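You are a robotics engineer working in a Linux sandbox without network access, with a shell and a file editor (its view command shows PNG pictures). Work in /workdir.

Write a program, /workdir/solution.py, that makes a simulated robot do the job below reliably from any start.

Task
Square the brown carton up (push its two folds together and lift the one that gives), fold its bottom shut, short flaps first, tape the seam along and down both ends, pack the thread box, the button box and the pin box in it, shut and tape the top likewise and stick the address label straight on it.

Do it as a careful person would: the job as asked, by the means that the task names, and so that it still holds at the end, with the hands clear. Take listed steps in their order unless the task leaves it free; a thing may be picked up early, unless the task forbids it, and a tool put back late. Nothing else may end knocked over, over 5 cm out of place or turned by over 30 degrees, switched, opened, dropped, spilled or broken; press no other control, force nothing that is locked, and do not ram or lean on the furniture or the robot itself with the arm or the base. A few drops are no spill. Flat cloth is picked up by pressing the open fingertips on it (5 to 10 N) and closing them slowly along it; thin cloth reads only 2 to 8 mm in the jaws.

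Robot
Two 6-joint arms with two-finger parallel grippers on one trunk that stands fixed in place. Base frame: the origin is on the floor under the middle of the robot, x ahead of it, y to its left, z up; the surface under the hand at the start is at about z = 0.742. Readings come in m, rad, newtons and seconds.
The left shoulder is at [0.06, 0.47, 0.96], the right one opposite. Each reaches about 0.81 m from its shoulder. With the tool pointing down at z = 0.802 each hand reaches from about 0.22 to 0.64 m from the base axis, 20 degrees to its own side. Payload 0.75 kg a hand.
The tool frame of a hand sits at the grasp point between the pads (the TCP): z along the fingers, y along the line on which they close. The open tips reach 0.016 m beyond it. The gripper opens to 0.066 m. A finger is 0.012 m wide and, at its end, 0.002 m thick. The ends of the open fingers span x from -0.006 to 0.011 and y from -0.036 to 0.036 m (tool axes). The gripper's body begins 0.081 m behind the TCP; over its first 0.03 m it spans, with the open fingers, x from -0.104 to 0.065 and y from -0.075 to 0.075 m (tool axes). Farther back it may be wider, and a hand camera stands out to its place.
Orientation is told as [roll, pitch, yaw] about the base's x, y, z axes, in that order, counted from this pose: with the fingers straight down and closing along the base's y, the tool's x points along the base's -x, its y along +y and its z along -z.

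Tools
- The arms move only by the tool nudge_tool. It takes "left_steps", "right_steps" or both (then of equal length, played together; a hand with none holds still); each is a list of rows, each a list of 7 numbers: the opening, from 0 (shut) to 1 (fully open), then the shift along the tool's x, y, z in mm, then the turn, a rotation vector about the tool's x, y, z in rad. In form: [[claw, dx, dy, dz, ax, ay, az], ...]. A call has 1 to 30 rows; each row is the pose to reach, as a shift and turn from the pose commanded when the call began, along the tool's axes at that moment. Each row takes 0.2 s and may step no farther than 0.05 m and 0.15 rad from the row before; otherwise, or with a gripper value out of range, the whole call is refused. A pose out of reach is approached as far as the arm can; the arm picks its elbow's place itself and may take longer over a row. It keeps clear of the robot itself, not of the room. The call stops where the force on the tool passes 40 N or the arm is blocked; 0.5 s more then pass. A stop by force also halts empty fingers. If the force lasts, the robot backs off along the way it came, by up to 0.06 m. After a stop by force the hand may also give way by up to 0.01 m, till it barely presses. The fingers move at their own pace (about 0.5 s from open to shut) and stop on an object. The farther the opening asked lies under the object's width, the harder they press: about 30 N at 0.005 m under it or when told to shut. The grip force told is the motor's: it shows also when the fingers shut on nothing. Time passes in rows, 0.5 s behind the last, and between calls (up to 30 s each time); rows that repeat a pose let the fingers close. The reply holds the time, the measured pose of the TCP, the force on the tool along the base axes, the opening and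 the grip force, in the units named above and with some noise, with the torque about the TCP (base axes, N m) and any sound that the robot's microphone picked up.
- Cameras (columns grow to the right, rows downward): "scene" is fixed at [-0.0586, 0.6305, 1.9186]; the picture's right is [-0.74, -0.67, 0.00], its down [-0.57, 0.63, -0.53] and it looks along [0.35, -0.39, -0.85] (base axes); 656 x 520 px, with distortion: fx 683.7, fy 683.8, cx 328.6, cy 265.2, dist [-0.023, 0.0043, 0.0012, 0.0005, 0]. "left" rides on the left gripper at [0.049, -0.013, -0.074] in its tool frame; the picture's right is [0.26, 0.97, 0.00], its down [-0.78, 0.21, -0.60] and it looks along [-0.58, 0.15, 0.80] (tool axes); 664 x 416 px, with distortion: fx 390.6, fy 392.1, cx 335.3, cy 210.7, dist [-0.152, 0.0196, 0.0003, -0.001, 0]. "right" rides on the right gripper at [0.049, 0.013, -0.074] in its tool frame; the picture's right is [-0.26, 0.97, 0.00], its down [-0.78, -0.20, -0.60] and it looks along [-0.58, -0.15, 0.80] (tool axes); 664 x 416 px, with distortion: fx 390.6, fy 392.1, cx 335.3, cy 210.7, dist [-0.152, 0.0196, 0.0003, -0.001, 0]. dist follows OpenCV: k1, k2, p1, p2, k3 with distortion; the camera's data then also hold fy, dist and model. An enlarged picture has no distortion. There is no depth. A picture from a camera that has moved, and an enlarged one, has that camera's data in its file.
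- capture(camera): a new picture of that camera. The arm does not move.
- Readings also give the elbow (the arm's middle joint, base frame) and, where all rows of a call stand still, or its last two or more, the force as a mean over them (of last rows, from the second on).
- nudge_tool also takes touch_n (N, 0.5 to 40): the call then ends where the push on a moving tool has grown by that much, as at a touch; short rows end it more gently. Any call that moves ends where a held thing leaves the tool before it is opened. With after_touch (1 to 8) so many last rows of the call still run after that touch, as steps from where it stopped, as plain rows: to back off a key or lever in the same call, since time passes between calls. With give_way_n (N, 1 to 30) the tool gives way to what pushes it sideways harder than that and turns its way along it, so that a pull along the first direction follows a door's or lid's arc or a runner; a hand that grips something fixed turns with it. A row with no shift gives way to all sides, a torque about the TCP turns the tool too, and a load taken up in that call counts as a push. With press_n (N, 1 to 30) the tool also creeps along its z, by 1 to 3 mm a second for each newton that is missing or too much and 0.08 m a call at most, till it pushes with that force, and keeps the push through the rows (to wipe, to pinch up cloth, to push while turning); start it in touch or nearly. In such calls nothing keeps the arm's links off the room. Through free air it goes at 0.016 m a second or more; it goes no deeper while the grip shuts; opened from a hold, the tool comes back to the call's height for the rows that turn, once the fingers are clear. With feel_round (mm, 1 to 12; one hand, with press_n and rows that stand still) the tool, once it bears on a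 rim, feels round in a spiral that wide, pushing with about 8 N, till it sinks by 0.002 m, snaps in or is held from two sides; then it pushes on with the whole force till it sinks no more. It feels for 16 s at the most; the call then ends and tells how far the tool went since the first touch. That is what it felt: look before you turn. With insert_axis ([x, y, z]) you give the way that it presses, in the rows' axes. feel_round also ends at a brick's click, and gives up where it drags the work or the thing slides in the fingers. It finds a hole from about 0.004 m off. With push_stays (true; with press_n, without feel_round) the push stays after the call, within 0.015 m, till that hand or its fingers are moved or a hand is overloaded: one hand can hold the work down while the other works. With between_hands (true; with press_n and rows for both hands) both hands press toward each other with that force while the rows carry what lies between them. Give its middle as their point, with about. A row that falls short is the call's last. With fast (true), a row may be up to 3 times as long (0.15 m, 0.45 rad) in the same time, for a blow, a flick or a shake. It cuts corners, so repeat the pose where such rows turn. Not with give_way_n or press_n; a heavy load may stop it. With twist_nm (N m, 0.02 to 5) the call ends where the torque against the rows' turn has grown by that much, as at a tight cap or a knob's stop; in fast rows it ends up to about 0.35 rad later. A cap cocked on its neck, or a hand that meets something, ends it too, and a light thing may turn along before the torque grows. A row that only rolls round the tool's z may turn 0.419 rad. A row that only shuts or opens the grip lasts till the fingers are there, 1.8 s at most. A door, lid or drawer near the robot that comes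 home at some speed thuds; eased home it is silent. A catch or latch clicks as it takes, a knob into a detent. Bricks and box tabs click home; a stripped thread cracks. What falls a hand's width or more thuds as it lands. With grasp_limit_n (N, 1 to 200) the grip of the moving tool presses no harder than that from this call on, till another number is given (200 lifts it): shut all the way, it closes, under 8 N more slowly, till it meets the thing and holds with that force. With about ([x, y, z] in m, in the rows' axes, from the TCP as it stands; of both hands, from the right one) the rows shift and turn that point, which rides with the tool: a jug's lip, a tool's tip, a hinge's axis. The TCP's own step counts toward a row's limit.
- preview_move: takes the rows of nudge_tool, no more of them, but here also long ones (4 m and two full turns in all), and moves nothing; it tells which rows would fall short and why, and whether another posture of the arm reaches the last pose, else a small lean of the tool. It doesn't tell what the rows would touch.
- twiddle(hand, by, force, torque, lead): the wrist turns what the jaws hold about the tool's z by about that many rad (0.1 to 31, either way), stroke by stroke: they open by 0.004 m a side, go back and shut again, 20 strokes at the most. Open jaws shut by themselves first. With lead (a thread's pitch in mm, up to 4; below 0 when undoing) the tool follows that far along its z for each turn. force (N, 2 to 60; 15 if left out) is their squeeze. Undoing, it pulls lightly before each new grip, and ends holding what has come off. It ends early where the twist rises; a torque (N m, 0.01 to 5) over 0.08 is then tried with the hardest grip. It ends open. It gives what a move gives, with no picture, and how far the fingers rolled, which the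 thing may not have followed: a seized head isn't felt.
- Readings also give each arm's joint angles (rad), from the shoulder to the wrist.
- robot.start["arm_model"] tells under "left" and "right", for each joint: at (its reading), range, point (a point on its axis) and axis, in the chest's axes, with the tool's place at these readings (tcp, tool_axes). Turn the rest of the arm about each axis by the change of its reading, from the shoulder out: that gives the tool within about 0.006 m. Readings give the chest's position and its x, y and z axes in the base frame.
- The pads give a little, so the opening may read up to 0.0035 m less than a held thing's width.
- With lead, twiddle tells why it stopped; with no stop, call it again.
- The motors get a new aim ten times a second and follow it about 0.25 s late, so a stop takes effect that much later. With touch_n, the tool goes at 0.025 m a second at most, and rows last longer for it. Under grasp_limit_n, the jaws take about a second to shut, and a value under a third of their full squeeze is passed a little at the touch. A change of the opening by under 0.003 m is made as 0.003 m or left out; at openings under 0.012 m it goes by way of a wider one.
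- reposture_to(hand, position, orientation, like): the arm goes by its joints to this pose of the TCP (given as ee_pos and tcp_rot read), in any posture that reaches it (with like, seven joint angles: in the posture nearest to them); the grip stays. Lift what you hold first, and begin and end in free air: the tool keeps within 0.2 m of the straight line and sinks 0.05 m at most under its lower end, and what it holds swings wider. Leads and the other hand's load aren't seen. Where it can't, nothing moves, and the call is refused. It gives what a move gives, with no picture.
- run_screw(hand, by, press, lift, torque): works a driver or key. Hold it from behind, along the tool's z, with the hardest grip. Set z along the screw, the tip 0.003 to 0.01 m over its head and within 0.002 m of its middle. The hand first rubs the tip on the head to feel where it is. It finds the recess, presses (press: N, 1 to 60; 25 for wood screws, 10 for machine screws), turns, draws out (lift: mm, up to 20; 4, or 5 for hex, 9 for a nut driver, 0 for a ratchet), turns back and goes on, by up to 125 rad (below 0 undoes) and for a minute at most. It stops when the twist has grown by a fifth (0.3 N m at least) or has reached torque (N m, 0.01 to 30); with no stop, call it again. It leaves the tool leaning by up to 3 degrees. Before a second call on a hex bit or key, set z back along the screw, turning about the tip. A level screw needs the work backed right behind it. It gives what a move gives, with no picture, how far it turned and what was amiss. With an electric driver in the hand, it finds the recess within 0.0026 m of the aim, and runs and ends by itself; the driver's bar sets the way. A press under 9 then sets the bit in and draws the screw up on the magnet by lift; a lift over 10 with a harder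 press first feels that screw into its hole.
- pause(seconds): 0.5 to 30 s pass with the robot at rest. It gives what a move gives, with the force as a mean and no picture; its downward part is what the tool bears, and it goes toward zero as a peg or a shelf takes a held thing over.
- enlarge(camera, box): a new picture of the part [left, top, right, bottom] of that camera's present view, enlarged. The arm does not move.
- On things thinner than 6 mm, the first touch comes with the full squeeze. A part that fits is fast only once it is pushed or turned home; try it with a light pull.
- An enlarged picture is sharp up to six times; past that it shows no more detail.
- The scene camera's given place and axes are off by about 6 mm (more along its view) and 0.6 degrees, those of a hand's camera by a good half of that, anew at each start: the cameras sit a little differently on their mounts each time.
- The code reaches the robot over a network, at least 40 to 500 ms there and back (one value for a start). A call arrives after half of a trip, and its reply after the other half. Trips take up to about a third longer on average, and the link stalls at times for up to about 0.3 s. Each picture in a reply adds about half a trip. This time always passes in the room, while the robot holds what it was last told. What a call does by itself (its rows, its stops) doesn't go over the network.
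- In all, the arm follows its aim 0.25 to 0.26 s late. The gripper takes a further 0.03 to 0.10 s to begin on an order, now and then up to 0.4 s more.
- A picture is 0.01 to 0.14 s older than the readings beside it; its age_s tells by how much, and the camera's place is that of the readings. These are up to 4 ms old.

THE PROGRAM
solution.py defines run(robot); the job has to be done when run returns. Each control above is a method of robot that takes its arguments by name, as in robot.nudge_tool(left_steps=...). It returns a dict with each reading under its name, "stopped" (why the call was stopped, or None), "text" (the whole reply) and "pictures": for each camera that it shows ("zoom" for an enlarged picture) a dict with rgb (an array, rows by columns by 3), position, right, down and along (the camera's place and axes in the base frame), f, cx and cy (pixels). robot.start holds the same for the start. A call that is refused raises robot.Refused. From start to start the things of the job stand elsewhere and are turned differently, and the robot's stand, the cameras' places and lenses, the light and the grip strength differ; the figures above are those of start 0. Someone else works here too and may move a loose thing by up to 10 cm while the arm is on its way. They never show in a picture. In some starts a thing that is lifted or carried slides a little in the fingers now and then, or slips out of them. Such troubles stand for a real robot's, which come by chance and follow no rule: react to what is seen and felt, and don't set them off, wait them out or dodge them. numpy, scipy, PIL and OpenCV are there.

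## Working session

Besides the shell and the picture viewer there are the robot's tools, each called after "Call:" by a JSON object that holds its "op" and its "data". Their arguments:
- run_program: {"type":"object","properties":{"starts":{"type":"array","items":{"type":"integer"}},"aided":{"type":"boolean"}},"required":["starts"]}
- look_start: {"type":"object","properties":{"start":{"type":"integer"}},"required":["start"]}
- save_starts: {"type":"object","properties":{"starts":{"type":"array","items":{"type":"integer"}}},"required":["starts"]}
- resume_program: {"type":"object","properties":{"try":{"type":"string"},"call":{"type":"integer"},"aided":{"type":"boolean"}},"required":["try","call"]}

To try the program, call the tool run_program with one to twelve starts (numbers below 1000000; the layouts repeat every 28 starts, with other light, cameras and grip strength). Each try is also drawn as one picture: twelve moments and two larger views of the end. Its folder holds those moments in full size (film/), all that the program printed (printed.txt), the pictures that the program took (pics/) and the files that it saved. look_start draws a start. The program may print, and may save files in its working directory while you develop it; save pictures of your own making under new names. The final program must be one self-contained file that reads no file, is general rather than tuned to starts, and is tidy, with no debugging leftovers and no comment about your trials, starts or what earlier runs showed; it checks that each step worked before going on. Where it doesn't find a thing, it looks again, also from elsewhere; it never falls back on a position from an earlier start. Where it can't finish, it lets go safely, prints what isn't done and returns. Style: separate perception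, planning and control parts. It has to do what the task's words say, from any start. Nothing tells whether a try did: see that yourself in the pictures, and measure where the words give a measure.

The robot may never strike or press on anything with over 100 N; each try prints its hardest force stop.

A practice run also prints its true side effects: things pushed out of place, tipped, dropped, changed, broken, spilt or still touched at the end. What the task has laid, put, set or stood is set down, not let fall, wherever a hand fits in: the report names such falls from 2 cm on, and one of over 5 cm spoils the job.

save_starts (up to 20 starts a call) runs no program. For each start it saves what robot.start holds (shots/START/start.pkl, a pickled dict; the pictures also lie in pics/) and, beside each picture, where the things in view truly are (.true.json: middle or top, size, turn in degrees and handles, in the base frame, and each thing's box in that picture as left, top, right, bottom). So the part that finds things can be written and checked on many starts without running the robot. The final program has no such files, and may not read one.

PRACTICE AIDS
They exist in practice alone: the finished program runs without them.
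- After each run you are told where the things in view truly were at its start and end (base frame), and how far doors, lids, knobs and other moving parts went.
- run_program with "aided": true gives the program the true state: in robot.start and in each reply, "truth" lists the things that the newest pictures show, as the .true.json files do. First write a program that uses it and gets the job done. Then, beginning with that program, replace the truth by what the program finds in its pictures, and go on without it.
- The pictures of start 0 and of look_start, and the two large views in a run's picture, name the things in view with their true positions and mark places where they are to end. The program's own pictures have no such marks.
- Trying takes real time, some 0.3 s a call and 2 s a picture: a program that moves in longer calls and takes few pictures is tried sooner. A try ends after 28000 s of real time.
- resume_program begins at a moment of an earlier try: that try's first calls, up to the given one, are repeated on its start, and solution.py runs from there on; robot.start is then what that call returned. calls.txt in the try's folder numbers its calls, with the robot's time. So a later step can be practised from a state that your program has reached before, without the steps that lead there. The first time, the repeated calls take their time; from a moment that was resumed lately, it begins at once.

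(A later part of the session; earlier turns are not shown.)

```bash
cd /workdir && ls && wc -l src/*.py dev/*.py
```

```text
dev
pics
runs
shots
solution.py
src
start0
view
   134 src/10_geometry.py
   135 src/20_arm.py
   431 src/30_vision.py
   205 src/35_shapes.py
    87 src/40_calibration.py
   195 src/50_planning.py
   181 src/55_paths.py
   245 src/56_paths2.py
   238 src/60_control.py
    89 src/70_workplace.py
   102 src/80_survey.py
   202 src/82_square.py
     9 dev/build.py
    39 dev/cal1.py
    39 dev/cal2.py
    13 dev/exp_label.py
    43 dev/fake.py
    33 dev/fake2.py
    17 dev/fitk.py
    84 dev/harness.py
    20 dev/layouts.py
   197 dev/lib.py
    53 dev/model.py
    11 dev/mont.py
    31 dev/packopt.py
   117 dev/plan.py
    17 dev/rect.py
   133 dev/steps.py
    10 dev/tab.py
    19 dev/vis.py
  3129 total
```

```bash
cd /workdir && cat src/10_*.py src/20_*.py
```

```text
"""Squares up a flat carton, shuts and tapes its bottom, packs it, shuts, tapes and labels it.

The file has five parts: geometry and the model of the arms, perception (pictures to the places
of things), planning (places to hand paths), control (hand paths to calls of the robot) and the
job itself, in which every step is looked at and repeated until it has worked.
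Lengths are in metres, forces in newtons and angles in degrees, save joint angles and rotation
vectors, which are in radians.
"""
import itertools
from typing import NamedTuple

import cv2
import numpy as np
from scipy.optimize import least_squares
from scipy.spatial.transform import Rotation

# ======================================================================================
# Geometry
# ======================================================================================

X, Y, Z = np.eye(3)
ZERO = np.zeros(3)
LEVEL = np.eye(3)
HOME = (ZERO, LEVEL)
DOWN = np.diag([-1.0, 1.0, -1.0])


class Trouble(Exception):
    """A step did not go as it should."""


def vec(*parts):
    return np.array(parts, float)


def norm(v):
    return np.linalg.norm(v, axis=-1)


def unit(v):
    return v / np.maximum(norm(v), 1e-12)[..., None]


def dot(a, b):
    return np.einsum("...i,...i->...", a, b)


def turned(R, v):
    return np.einsum("...ij,...j->...i", R, v)


def rot(vector):
    return cv2.Rodrigues(np.asarray(vector, float))[0]


def rotvec(R):
    return Rotation.from_matrix(R).as_rotvec()


def about(axis, angle):
    """Rotations by angles in radians about the coordinate axis with this index."""
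    i, j = (axis + 1) % 3, (axis + 2) % 3
    R = np.zeros(np.shape(angle) + (3, 3))
    R[..., axis, axis] = 1
    R[..., i, i] = R[..., j, j] = np.cos(angle)
    R[..., j, i] = np.sin(angle)
    R[..., i, j] = -R[..., j, i]
    return R


def turn(axis, degrees):
    return rot(np.radians(degrees) * axis)


def heading(v):
    return np.degrees(np.arctan2(v[1], v[0]))


def slope(v):
    return np.degrees(np.arcsin(np.clip(v[2] / norm(v), -1, 1)))


def blend(a, b, degrees):
    """The direction that lies so many degrees from a toward b, which is square to a."""
    return np.cos(np.radians(degrees)) * a + np.sin(np.radians(degrees)) * b


def bearing(degrees):
    return blend(X, Y, degrees)


def wrap(angle, period=360.0):
    return (angle + period / 2) % period - period / 2


def axes_from(z, y):
    z = unit(z)
    y = unit(y - z * (y @ z))
    return np.column_stack([np.cross(y, z), y, z])


def aimed(toward, tilt, roll=0.0):
    """Tool axes that lean from straight down by tilt, the tips toward a heading."""
    return turn(Z, toward) @ turn(Y, -tilt) @ DOWN @ turn(Z, roll)


def ramp(x, start, end):
    return np.clip((x - start) / (end - start), 0, 1)


class Block(NamedTuple):
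    """An obstacle."""
    centre: np.ndarray
    half: np.ndarray
    axes: np.ndarray = LEVEL

    def distance(self, points):
        beyond = np.abs((points - self.centre) @ self.axes) - self.half
        return norm(np.maximum(beyond, 0)) + np.minimum(beyond.max(-1), 0)


class Goal(NamedTuple):
    """A pose of a hand with its opening and the force it is to exert; None keeps what is."""
    p: np.ndarray = None
    R: np.ndarray = None
    grip: float = None
    push: np.ndarray = None

    def by(self, shift=ZERO, **changes):
        return self._replace(p=self.p + shift, **changes)


def between(a, b, share):
    return b._replace(p=a.p + share * (b.p - a.p), R=a.R @ rot(share * rotvec(a.R.T @ b.R)))
# ======================================================================================
# Model of the arms
# ======================================================================================

SIDES = LEFT, RIGHT = "left", "right"
OTHER = {LEFT: RIGHT, RIGHT: LEFT}
SHOULDER = {LEFT: vec(0.06, 0.47, 0.96), RIGHT: vec(0.06, -0.47, 0.96)}
UPPER_ARM, FOREARM, HAND_LENGTH, UPPER_ARM_BEND = 0.3058, 0.3, 0.2, 0.196
JOINT_LOW = vec(-1.9, -1.815, 0.1, -3.05, -1.83, -3.05)
JOINT_HIGH = vec(1.9, 1.2217, 3.1, 3.05, 2.199, 3.05)
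JOINT_WEIGHT = vec(0.5, 0.5, 0.4, 0.2, 0.25, 0.12)
JOINT_STIFFNESS = vec(75, 380, 400, 65, 170, 30)
JOINT_FRICTION = vec(0.003, 0.013, 0.007, 0.004, 0.005, 0.007)
NEUTRAL = vec(0, 0, 1.5, 0, 1, 0)
TIP = 0.016
JAW = 0.066
CAMERA_PLACE = {LEFT: vec(0.049, -0.013, -0.074), RIGHT: vec(0.049, 0.013, -0.074)}
CAMERA_AXES = {LEFT: axes_from(vec(-0.58, 0.15, 0.8), vec(-0.78, 0.21, -0.6)),
               RIGHT: axes_from(vec(-0.58, -0.15, 0.8), vec(-0.78, -0.2, -0.6))}


class Chain:
    """Where the links of an arm are at joint angles q, of shape (..., 6)."""

    def __init__(self, side, q):
        self.side = side
        self.base = about(2, q[..., 0])
        self.fore = self.base @ about(1, q[..., 1] + q[..., 2])
        self.rolled = self.fore @ about(2, q[..., 3])
        self.R = self.rolled @ about(1, q[..., 4]) @ about(2, q[..., 5])
        upper = self.base @ about(1, q[..., 1] + UPPER_ARM_BEND)
        self.elbow = SHOULDER[side] + UPPER_ARM * upper[..., 2]
        self.wrist = self.elbow + FOREARM * self.fore[..., 2]
        self.p = self.wrist + HAND_LENGTH * self.R[..., 2]
        self.shoulder = np.broadcast_to(SHOULDER[side], self.p.shape)

    def torques(self, point, force):
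        """Joint torques that a force at a point of the hand amounts to."""
        axes = (self.base[..., 2], self.base[..., 1], self.base[..., 1], self.fore[..., 2],
                self.rolled[..., 1], self.R[..., 2])
        pivots = (self.shoulder, self.shoulder, self.elbow, self.wrist, self.wrist, self.wrist)
        return np.stack([dot(a, np.cross(point - o, force)) for a, o in zip(axes, pivots)], -1)

    def weight_torques(self, load, load_centre):
        masses = ((0.79, self.shoulder + 0.69 * (self.elbow - self.shoulder), 2),
                  (0.73, self.elbow + 0.62 * (self.wrist - self.elbow), 4),
                  (0.705, self.wrist + self.R @ vec(-0.008, 0, 0.1), 6),
                  (load, self.p + self.R @ load_centre, 6))
        return sum(self.torques(centre, -9.81 * mass * Z) * (np.arange(6) < joints)
                   for mass, centre, joints in masses)

    def balls(self, grip, cargo=None):
        """Centres and radii of balls that cover the hand, what it carries and the forearm."""
        hand = hand_balls(self.side, grip)
        if cargo is not None:
            hand = np.vstack([hand, cargo])
        along = np.linspace(0, 0.85, 7)[:, None]
        forearm = self.elbow[..., None, :] + along * (self.wrist - self.elbow)[..., None, :]
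        centres = self.p[..., None, :] + hand[:, :3] @ np.swapaxes(self.R, -1, -2)
        return np.concatenate([centres, forearm], -2), np.r_[hand[:, 3], np.full(7, 0.036)]

    def silhouette(self, grip):
        """Balls that cover the whole arm, for telling where it may show in a picture."""
        centres, radii = self.balls(grip)
        along = np.linspace(0, 1, 6)[:, None]
        foot = (self.shoulder - 0.08 * Z)[..., None, :]
        upper = foot + along * (self.elbow[..., None, :] - foot)
        return np.concatenate([centres, upper], -2), np.r_[radii, np.linspace(0.1, 0.055, 6)]


def hand_balls(side, grip):
    finger = ((0.003, 0.001, 0.011, 0.006), (0.002, 0.003, -0.002, 0.01),
              (0.002, 0.005, -0.018, 0.014), (0.001, 0.008, -0.038, 0.02),
              (0.0, 0.008, -0.06, 0.024))
    return np.array(
        [(x, sign * (JAW / 2 * grip + y), z, r) for sign in (-1, 1) for x, y, z, r in finger]
        + [(x, y, -0.093, 0.019) for x in (-0.016, 0.017) for y in np.linspace(-0.062, 0.062, 5)]
        + [(0.05, CAMERA_PLACE[side][1], -0.082, 0.019), (-0.096, 0, -0.116, 0.031),
           (-0.056, 0, -0.11, 0.025)]
        + [(0, 0, z, 0.042) for z in (-0.135, -0.168, -0.2)])


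def posture(side, p, R):
    """Joint angles for tool poses, with the wrist bent forward; NaN where out of reach."""
    wrist = p - HAND_LENGTH * R[..., 2] - SHOULDER[side]
    azimuth = np.arctan2(wrist[..., 1], wrist[..., 0])
    out, up, span = norm(wrist[..., :2]), wrist[..., 2], norm(wrist)
    cosine = (UPPER_ARM ** 2 + span ** 2 - FOREARM ** 2) / (2 * UPPER_ARM * span)
    upper = np.arctan2(out, up) - np.arccos(np.where(np.abs(cosine) < 1, cosine, np.nan))
    fore = np.arctan2(out - UPPER_ARM * np.sin(upper), up - UPPER_ARM * np.cos(upper))
    M = np.swapaxes(about(2, azimuth) @ about(1, fore), -1, -2) @ R
    return np.stack([azimuth, upper - UPPER_ARM_BEND, fore - upper + UPPER_ARM_BEND,
                     np.arctan2(M[..., 1, 2], M[..., 0, 2]),
                     np.arccos(np.clip(M[..., 2, 2], -1, 1)),
                     np.arctan2(M[..., 2, 1], -M[..., 2, 0])], -1)


def nearest_form(q, near):
    """Of the joint angles that give the same tool pose as q, those nearest to near."""
    flipped = q * vec(1, 1, 1, 1, -1, 1) + vec(0, 0, 0, np.pi, 0, np.pi)
    a, b = wrap(q - near, 2 * np.pi), wrap(flipped - near, 2 * np.pi)
    return near + np.where((np.abs(b).sum(-1) < np.abs(a).sum(-1))[..., None], b, a)


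def joint_path(side, p, R, start=None):
    """Unbroken joint angles for the poses along the last leading axis of p and R."""
    q = posture(side, p, R)
    previous = q[..., 0, :] if start is None else start
    for i in range(q.shape[-2]):
        previous = q[..., i, :] = nearest_form(q[..., i, :], previous)
    return q


def joint_room(q):
    """Distance in radians from the nearest joint limit; negative where out of reach."""
    return np.nan_to_num(np.minimum(q - JOINT_LOW, JOINT_HIGH - q).min(-1), nan=-1.0)


def joint_distance(a, b):
    return norm((a - b) * JOINT_WEIGHT)


def tips_at(point, R, grip=None, push=None):
    return Goal(point - TIP * R[:, 2], R, grip, push)


def within_reach(side, point, R, offset=TIP * Z, reach=0.583):
    """Leans R about the tool point at offset, which lies at point, until the arm reaches."""
    for _ in range(60):
        back = -R @ (offset + HAND_LENGTH * Z)
        wrist = point + back - SHOULDER[side]
        if norm(wrist) <= reach:
            break
        R = rot(0.015 * unit(np.cross(wrist, back))) @ R
    return R
```

```bash
cd /workdir && cat src/30_*.py
```

```text
# ======================================================================================
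# Perception: pictures, and the fitting of shapes to them
# ======================================================================================

class View:
    """A picture with the place of its camera, and the colour of each pixel by name.

    Colours are judged against that of the table. Dark pixels near the given balls are taken
    for the robot and count neither for nor against a fit.
    """

    def __init__(self, picture, balls, table_colour=None, pose=None):
        self.position, self.axes = pose or camera_pose(picture)
        self.focal = vec(picture["f"], picture.get("fy", picture["f"]))
        self.centre = vec(picture["cx"], picture["cy"])
        self.lens = picture["dist"] if picture.get("dist") is not None else np.zeros(5)
        self.rgb = cv2.GaussianBlur(picture["rgb"].astype(np.float32), (0, 0), 0.8)
        self.size = np.array(self.rgb.shape[1::-1])
        logs = np.log(self.rgb + 8)
        self.table_colour = self._table_colour(logs) if table_colour is None else table_colour
        red, green, blue = np.moveaxis(logs - self.table_colour.astype(np.float32), -1, 0)
        clipped = self.rgb[..., 0] > 248
        red = np.where(clipped, np.maximum(red, (green - 0.42 * blue) / 0.58), red)
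        self.light = (red + green + blue) / 3
        self.warmth = red - blue
        self.hue = green - red + 0.42 * self.warmth
        self.hidden = self._robot_pixels(*balls)
        self._colours = {}

    def _table_colour(self, logs):
        x, y = np.meshgrid(np.linspace(0.33, 0.6, 40), np.linspace(-0.55, 0.55, 120))
        pixels = self.project(np.stack([x, y, np.full_like(x, TABLE_Z)], -1).reshape(-1, 3))
        pixels = pixels[self.shows(pixels)].astype(int)
        samples = logs[pixels[:, 1], pixels[:, 0]] if len(pixels) > 200 else logs.reshape(-1, 3)
        light = samples.sum(1)
        return np.median(samples[light >= np.percentile(light, 75)], 0)

    def _robot_pixels(self, centres, radii):
        near = np.zeros(self.light.shape, np.uint8)
        depths = self.depth(centres)
        for pixel, depth, radius in zip(self.project(centres), depths, radii):
            if depth > 0.01:
                size = self.focal[0] * (radius + 0.012) / depth
                cv2.circle(near, tuple(int(v) for v in pixel), int(size), 1, -1)
        grey = (self.light < -0.45) & (self.warmth < -0.08) | (self.light < -1.1) & (
            self.warmth < 0.3)
        robot = (near & grey & (np.abs(self.hue) < 0.15) & (self.warmth > -0.5)).astype(np.uint8)
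        robot = cv2.morphologyEx(robot, cv2.MORPH_OPEN, np.ones((3, 3), np.uint8))
        return cv2.dilate(robot, np.ones((5, 5), np.uint8)).astype(np.float32)

    def colour(self, name):
        """How surely each pixel has this colour, from 0 to 1."""
        if name not in self._colours:
            sure = COLOURS[name](self.light, self.warmth, self.hue)
            self._colours[name] = sure.astype(np.float32)
        return self._colours[name]

    def depth(self, points):
        return (points - self.position) @ self.axes[:, 2]

    def project(self, points, pose=None):
        position, axes = pose or (self.position, self.axes)
        local = (points - position) @ axes
        depth = np.maximum(local[..., 2], 0.002)
        x, y = local[..., 0] / depth, local[..., 1] / depth
        k1, k2, p1, p2, _ = self.lens
        r = np.minimum(x * x + y * y, 2.0)
        scale = 1 + k1 * r + k2 * r * r
        return np.stack([x * scale + 2 * p1 * x * y + p2 * (r + 2 * x * x),
                         y * scale + 2 * p2 * x * y + p1 * (r + 2 * y * y)],
                        -1) * self.focal + self.centre

    def shows(self, pixels):
        return ((pixels > 2) & (pixels < self.size - 3)).all(-1)

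    def read(self, image, pixels, outside=0.0):
        """Values of an image at a two-dimensional array of pixel positions."""
        if pixels.size == 0:
            return np.zeros(pixels.shape[:-1] + image.shape[2:], np.float32)
        return cv2.remap(image, np.clip(pixels, -9, 9000).astype(np.float32), None,
                         cv2.INTER_LINEAR, borderMode=cv2.BORDER_CONSTANT, borderValue=outside)

    def clear(self, pixels):
        return self.read(self.hidden, pixels, 1.0) < 0.1


def camera_pose(picture):
    return (np.array(picture["position"], float),
            axes_from(np.array(picture["along"], float), np.array(picture["down"], float)))


def untinted(hue, width=0.1):
    return ramp(np.abs(hue), width + 0.1, width)


COLOURS = {
    "card": lambda light, warmth, hue: (ramp(warmth, 0.15, 0.27) * ramp(warmth, 1.05, 0.8)
                                        * untinted(hue)),
    "tape": lambda light, warmth, hue: ramp(warmth, 0.55, 0.75) * untinted(hue, 0.17),
    "red": lambda light, warmth, hue: ramp(hue, -0.08, -0.2) * ramp(warmth, -0.05, 0.1),
    "purple": lambda light, warmth, hue: ramp(hue, -0.08, -0.2) * ramp(warmth, 0.05, -0.1),
    "green": lambda light, warmth, hue: ramp(hue, 0.08, 0.2),
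    "blue": lambda light, warmth, hue: ramp(warmth, -0.42, -0.58) * untinted(hue, 0.15),
    "white": lambda light, warmth, hue: (ramp(warmth, 0.03, -0.1) * ramp(light, -0.6, -0.35)
                                         * untinted(hue)),
    "dark": lambda light, warmth, hue: (ramp(light, -0.45, -0.75) * ramp(warmth, 0.1, -0.05)
                                        * ramp(warmth, -0.6, -0.45) * untinted(hue)),
}


class Solid(NamedTuple):
    """A convex prism: a counter-clockwise polygon between two heights."""
    polygon: np.ndarray
    low: float
    high: float
    colour: str


def slab(x, y, z, colour):
    return Solid(np.array([(x[0], y[0]), (x[1], y[0]), (x[1], y[1]), (x[0], y[1])]), *z, colour)


def disc(centre, radius, z, colour, corners=24):
    angles = np.arange(corners) * 2 * np.pi / corners
    radius *= 2 / (1 + np.cos(np.pi / corners))
    return Solid(centre + radius * np.c_[np.cos(angles), np.sin(angles)], *z, colour)


class Shape:
    """Solids with points along their edges; links maps joint angles to the solids' frames."""

    def __init__(self, solids, spacing=0.008, links=None):
        self.solids, self.links = solids, links
        self.colours = np.array([solid.colour for solid in solids])
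        faces = max(len(solid.polygon) for solid in solids) + 2
        self.normals = np.zeros((len(solids), faces, 3))
        self.offsets = np.ones((len(solids), faces))
        rows = []
        for index, solid in enumerate(solids):
            low = np.c_[solid.polygon, np.full(len(solid.polygon), solid.low)]
            high = low + (solid.high - solid.low) * Z
            sides = unit(np.cross(np.roll(low, -1, 0) - low, Z))
            self.normals[index, :len(low) + 2] = np.vstack([sides, Z, -Z])
            self.offsets[index, :len(low) + 2] = np.r_[dot(sides, low), solid.high, -solid.low]
            for i, side in enumerate(sides):
                j = (i + 1) % len(low)
                for a, b, other in ((low[i], low[j], -Z), (high[i], high[j], Z),
                                    (low[i], high[i], sides[i - 1])):
                    count = round(norm(b - a) / spacing) if solid.colour else 0
                    rows += [(index, a + (b - a) * (k + 0.5) / count, unit(b - a), side, other)
                             for k in range(count)]
        self.owner, self.points, self.tangents, self.face_a, self.face_b = map(
            np.array, zip(*rows))


class Thing:
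    """A shape at a place, with the angles of its joints."""

    def __init__(self, shape, p, R, joints=()):
        self.shape, self.p, self.R, self.joints = shape, p, R, np.array(joints, float)
        if shape.links:
            axes, places = shape.links(self.joints)
        else:
            axes, places = np.tile(LEVEL, (len(shape.solids), 1, 1)), np.zeros((1, 3))
        self.axes = R @ axes
        self.places = np.broadcast_to(p + places @ R.T, (len(axes), 3))

    def at(self, p=None, R=None, joints=None):
        return type(self)(self.shape, self.p if p is None else p, self.R if R is None else R,
                          self.joints if joints is None else joints)

    def changed(self, change):
        """Shifted by change[:3], turned by change[3:6] and with change[6:] added to the joints."""
        return self.at(self.p + change[:3], rot(np.radians(change[3:6])) @ self.R,
                       self.joints + change[6:])

    def carried(self, before, after):
        """Where it gets to when a frame that holds it goes from one pose to another."""
        R = after[1] @ before[1].T
        return self.at(after[0] + R @ (self.p - before[0]), R @ self.R)

    def point(self, local):
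        return self.p + self.R @ local

    def edge_points(self, indices):
        owner = self.shape.owner[indices]
        return self.places[owner] + turned(self.axes[owner], self.shape.points[indices])

    def corners(self, index):
        solid = self.shape.solids[index]
        local = np.vstack([np.c_[solid.polygon, np.full(len(solid.polygon), z)]
                           for z in (solid.low, solid.high)])
        return self.places[index] + local @ self.axes[index].T

    def blocks(self):
        blocks = []
        for solid, axes, place in zip(self.shape.solids, self.axes, self.places):
            low, high = np.r_[solid.polygon.min(0), solid.low], np.r_[solid.polygon.max(0),
                                                                      solid.high]
            blocks.append(Block(place + axes @ (low + high) / 2, (high - low) / 2, axes))
        return blocks

    def hit(self, origin, directions):
        """How far each ray goes until it meets the thing, and which solid it meets."""
        normals = self.shape.normals @ np.swapaxes(self.axes, 1, 2)
        gaps = self.shape.offsets - dot(normals, (origin - self.places)[:, None])
        rates = (normals.reshape(-1, 3) @ directions.T).reshape(*gaps.shape, -1)
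        times = gaps[..., None] / np.where(rates == 0, 1e-12, rates)
        enter = np.where(rates < 0, times, 0).max(1)
        leave = np.where(rates >= 0, times, np.inf).min(1)
        lengths = np.where(enter < leave, enter, np.inf)
        return lengths.min(0), lengths.argmin(0)


class Outline:
    """The edge points of a thing that a view should show, with their outward normals in it.

    A point is free where another colour lies behind it; elsewhere only shading marks it.
    """

    def __init__(self, thing, view, others=()):
        shape, axes = thing.shape, thing.axes[thing.shape.owner]
        points = thing.edge_points(slice(None))
        rays = unit(points - view.position)
        a, b = turned(axes, shape.face_a), turned(axes, shape.face_b)
        index = np.flatnonzero((dot(a, rays) * dot(b, rays) < 0) & view.shows(
            view.project(points)) & (view.depth(points) > 0.03))
        points, rays, axes = points[index], rays[index], axes[index]
        across = np.cross(turned(axes, shape.tangents[index]), rays)
        outward = unit(across) * np.sign(dot(across, (a + b)[index]))[:, None]
        distance, colours = norm(points - view.position), shape.colours[shape.owner[index]]
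        probes = np.vstack([rays, unit(points + 0.003 * outward - view.position)])
        seen = (points[:, 2] > TABLE_Z - 0.004) & (norm(across) > 0.3)
        nearest, free, flush = np.full(len(index), np.inf), np.ones_like(seen), ~seen
        for body in (thing, *others):
            (ahead, beside), (_, solid) = (np.split(v, 2) for v in body.hit(view.position, probes))
            seen &= (ahead > distance - 0.002) & (beside > distance - 0.02)
            closer = beside < nearest
            nearest = np.minimum(nearest, beside)
            free = np.where(closer, body.shape.colours[solid] != colours, free)
            level = np.abs(dot(body.axes[solid][:, :, 2], axes[:, :, 2])) > 0.85
            flush = np.where(closer, level & (beside < distance + 0.009), flush)
        keep = seen & (free | ~flush)
        self.view, self.index, self.free = view, index[keep], free[keep]
        self.points, self.colours = points[keep], colours[keep]
        self.pixels = view.project(self.points)
        along = view.project(self.points + 0.001 * np.cross(outward, rays)[keep]) - self.pixels
        step = view.project(self.points + 0.001 * outward[keep]) - self.pixels
        normals = unit(along[:, ::-1] * vec(1, -1))
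        self.normals = normals * np.sign(dot(normals, step))[:, None]
        self.scale = 1000 * np.abs(dot(self.normals, step))

    def _profile(self, offsets):
        """Pixels along the normals, and how surely each has its edge point's own colour."""
        pixels = self.pixels[:, None] + offsets[..., None] * self.normals[:, None]
        own = np.zeros(pixels.shape[:2], np.float32)
        for colour in set(self.colours):
            rows = self.colours == colour
            own[rows] = self.view.read(self.view.colour(colour), pixels[rows])
        return pixels, own

    def evidence(self, width):
        """For each point that is not hidden: whether an edge lies within width, from -1 to 1."""
        pixels, own = self._profile(np.maximum(width * self.scale, 2.0)[:, None] * vec(-1, 1))
        light = self.view.read(self.view.light, pixels)
        shading = own[:, 0] * ramp(np.abs(light[:, 0] - light[:, 1]), 0.03, 0.15)
        value = np.where(self.free, np.maximum(own[:, 0] - own[:, 1], 0.5 * shading
                                               - (own[:, 1] > own[:, 0] + 0.5)), shading)
        return value[self.view.clear(pixels).all(1)]

    def matches(self, reach):
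        """The likeliest edge within reach of each point: its pixel and its weight."""
        limits = np.maximum(reach * self.scale, 2.0)
        span = int(min(limits.max(initial=2), 90)) + 4
        steps = np.arange(-span, span + 1.0)
        pixels, own = self._profile(steps[None])
        rgb = self.view.read(self.view.rgb, pixels)
        clear = self.view.clear(pixels)
        change = norm(rgb[:, 2:] - rgb[:, :-2])
        strength = change[:, 2:-2] / (norm(rgb[:, 3:-3]) + 60)
        inside, outside = own[:, :-6], own[:, 6:]
        likely = np.where(self.free[:, None], np.maximum(inside - outside, 0.15 * inside), inside)
        peak = (change[:, 2:-2] >= change[:, 1:-3]) & (change[:, 2:-2] > change[:, 3:-1])
        offsets = steps[3:-3] / limits[:, None]
        merit = likely * ramp(strength, 0.015, 0.12) * (
            peak & clear[:, :-6] & clear[:, 6:] & (np.abs(offsets) <= 1))
        best = (merit * np.sqrt(strength) * np.exp(-offsets ** 2)).argmax(1)
        rows = np.arange(len(best))
        before, here, after = (change[rows, best + k] for k in (1, 2, 3))
        shift = np.clip((after - before) / np.maximum(4 * here - 2 * before - 2 * after, 1e-6),
                        -0.5, 0.5)
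        found = self.pixels + (steps[3:-3][best] + shift)[:, None] * self.normals
        return found, merit[rows, best]


def evidence(thing, views, width, others=()):
    return np.concatenate([Outline(thing, view, others).evidence(width) for view in views])


def score(thing, views, width, others=()):
    return (evidence(thing, views, width, others) - 0.3).sum()


def agreement(thing, views, others=(), least=15):
    """The share of the thing's outline that the views bear out."""
    values = evidence(thing, views, 0.003, others)
    return values.sum() / max(len(values), least)


def robust_step(misses, slopes, weights, x, rounds=8):
    """The change of x that best cancels the misses, outliers aside, and keeps x near zero."""
    step = np.zeros(len(x))
    for _ in range(rounds):
        trusted = slopes.T * (weights / (1 + (misses + slopes @ step) ** 2))
        step = np.linalg.solve(trusted @ slopes + np.eye(len(x)), -trusted @ misses - x)
    return step


def refine(thing, views, spread, others=(), reaches=(0.012, 0.008, 0.005, 0.003, 0.002)):
    """Moves a thing until its outline lies on the edges in the views.

    spread tells for each entry of a change how far the thing may be off; 0 holds it.
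    """
    free = np.flatnonzero(spread)
    steps = np.eye(len(spread))[free] * np.asarray(spread)[free, None]
    x = np.zeros(len(free))
    for reach in reaches:
        now = thing.changed(x @ steps)
        outlines = [Outline(now, view, others) for view in views]
        found, weights = zip(*(outline.matches(reach) for outline in outlines))

        def misses(body):
            return np.concatenate([
                dot(o.view.project(body.edge_points(o.index)) - pixels, o.normals) / o.scale
                for o, pixels in zip(outlines, found)]) / (reach / 3)

        start = misses(now)
        slopes = np.array([misses(thing.changed((x + 0.01 * e) @ steps)) - start
                           for e in np.eye(len(x))]).T / 0.01
        x = x + robust_step(start, slopes, 0.5 * np.concatenate(weights), x)
    return thing.changed(x @ steps)


def sweep(thing, views, entry, amounts, width, others=()):
    """The best of the thing changed in one entry by each of the amounts."""
    change = np.eye(6 + len(thing.joints))[entry]
    return max((thing.changed(amount * change) for amount in amounts),
               key=lambda trial: score(trial, views, width, others))


def fill(image, corners, value):
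    cv2.fillConvexPoly(image, cv2.convexHull(np.round(corners).astype(np.int32)), value)


def covered(view, pixels, colour, things):
    """Whether things that are known account for this colour at the pixels."""
    mask = np.zeros(view.light.shape, np.uint8)
    for thing in things:
        for index in np.flatnonzero(thing.shape.colours == colour):
            corners = thing.corners(index)
            if view.depth(corners).min() > 0.02:
                fill(mask, view.project(np.linspace(corners, np.roll(corners, 1, 0), 8)
                                        .reshape(-1, 3)), 1)
    return view.read(cv2.dilate(mask, np.ones((5, 5), np.uint8)), pixels) > 0


def sightings(thing, views, region, turns, others=(), count=5, cell=0.004):
    """Where in a region of the table the thing may lie, turned by any of turns, best first.

    Each of its colours is mapped as from above and matched with bands along its borders.
    """
    margin, (x0, x1, y0, y1) = 0.24, region
    xs, ys = np.arange(x0 - margin, x1 + margin, cell), np.arange(y0 - margin, y1 + margin, cell)
    half = int(margin / cell)
    tops = [block.centre[2] + np.abs(block.axes[2]) @ block.half for block in thing.blocks()]
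    maps = {}
    for colour in set(thing.shape.colours) - {""}:
        height = np.mean(np.array(tops)[thing.shape.colours == colour])
        grid = np.stack(np.meshgrid(xs, ys, [height], indexing="ij"), -1)[:, :, 0]
        total, seen = 0.0, 0.5
        for view in views:
            pixels = view.project(grid)
            clear = view.clear(pixels) & ~covered(view, pixels, colour, others)
            total = total + clear * (view.read(view.colour(colour), pixels) - 0.3)
            seen = seen + clear
        maps[colour] = (total / seen).astype(np.float32)
    found = []
    for angle in turns:
        trial = thing.at(R=turn(Z, angle) @ thing.R)
        plan = np.full((2 * half + 1,) * 2, 255, np.uint8)
        for index in np.argsort(tops):
            if thing.shape.colours[index] in maps:
                corners = (trial.corners(index) - trial.p)[:, 1::-1] / cell + half
                fill(plan, corners, list(maps).index(thing.shape.colours[index]))
        votes = 0.0
        for number, colour_map in enumerate(maps.values()):
            mask, band = (plan == number).astype(np.uint8), np.ones((9, 9), np.uint8)
            pattern = 2.0 * mask - cv2.erode(mask, band) - cv2.dilate(mask, band)
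            votes = votes + cv2.matchTemplate(colour_map, pattern.astype(np.float32), cv2.TM_CCORR)
        for _ in range(2):
            i, j = np.unravel_index(votes.argmax(), votes.shape)
            found.append((votes[i, j], angle, trial.at(p=vec(xs[i + half], ys[j + half],
                                                             thing.p[2]))))
            votes[max(i - 10, 0):i + 11, max(j - 10, 0):j + 11] = -np.inf
    best = []
    for _, angle, trial in sorted(found, key=lambda entry: -entry[0]):
        if all(norm(trial.p - other.p) > 0.025 or abs(wrap(angle - other_angle)) > 25
               for other_angle, other in best):
            best.append((angle, trial))
    return [trial for _, trial in best[:count]]


def silhouette_matches(thing, middle, view, colour, turns, reach, count=3):
    """The thing, turned about middle and slid by up to reach, where its silhouette fits best."""
    colours = (view.colour(colour) - 0.4) * (1 - view.hidden)
    slopes = np.array([view.project(middle + 0.01 * axis) - view.project(middle) for axis in (X, Y)]).T / 0.01
    span = int(reach * norm(slopes).max())
    padded = cv2.copyMakeBorder(colours, *[span] * 4, cv2.BORDER_CONSTANT, value=0)
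    found = []
    for angle in turns:
        trial = thing.carried((middle, LEVEL), (middle, turn(Z, angle)))
        mask = np.zeros(colours.shape, np.uint8)
        for index in range(len(trial.axes)):
            fill(mask, view.project(trial.corners(index)), 1)
        band = np.ones((2 * int(0.012 * norm(slopes).max()) + 1,) * 2, np.uint8)
        pattern = 2.0 * mask - cv2.erode(mask, band) - cv2.dilate(mask, band)
        votes = cv2.matchTemplate(padded, pattern.astype(np.float32), cv2.TM_CCORR)
        row, column = np.unravel_index(votes.argmax(), votes.shape)
        shift = np.linalg.solve(slopes, vec(column, row) - span)
        found.append((votes[row, column], trial.at(trial.p + np.r_[shift, 0])))
    return [trial for _, trial in sorted(found, key=lambda entry: -entry[0])[:count]]
```

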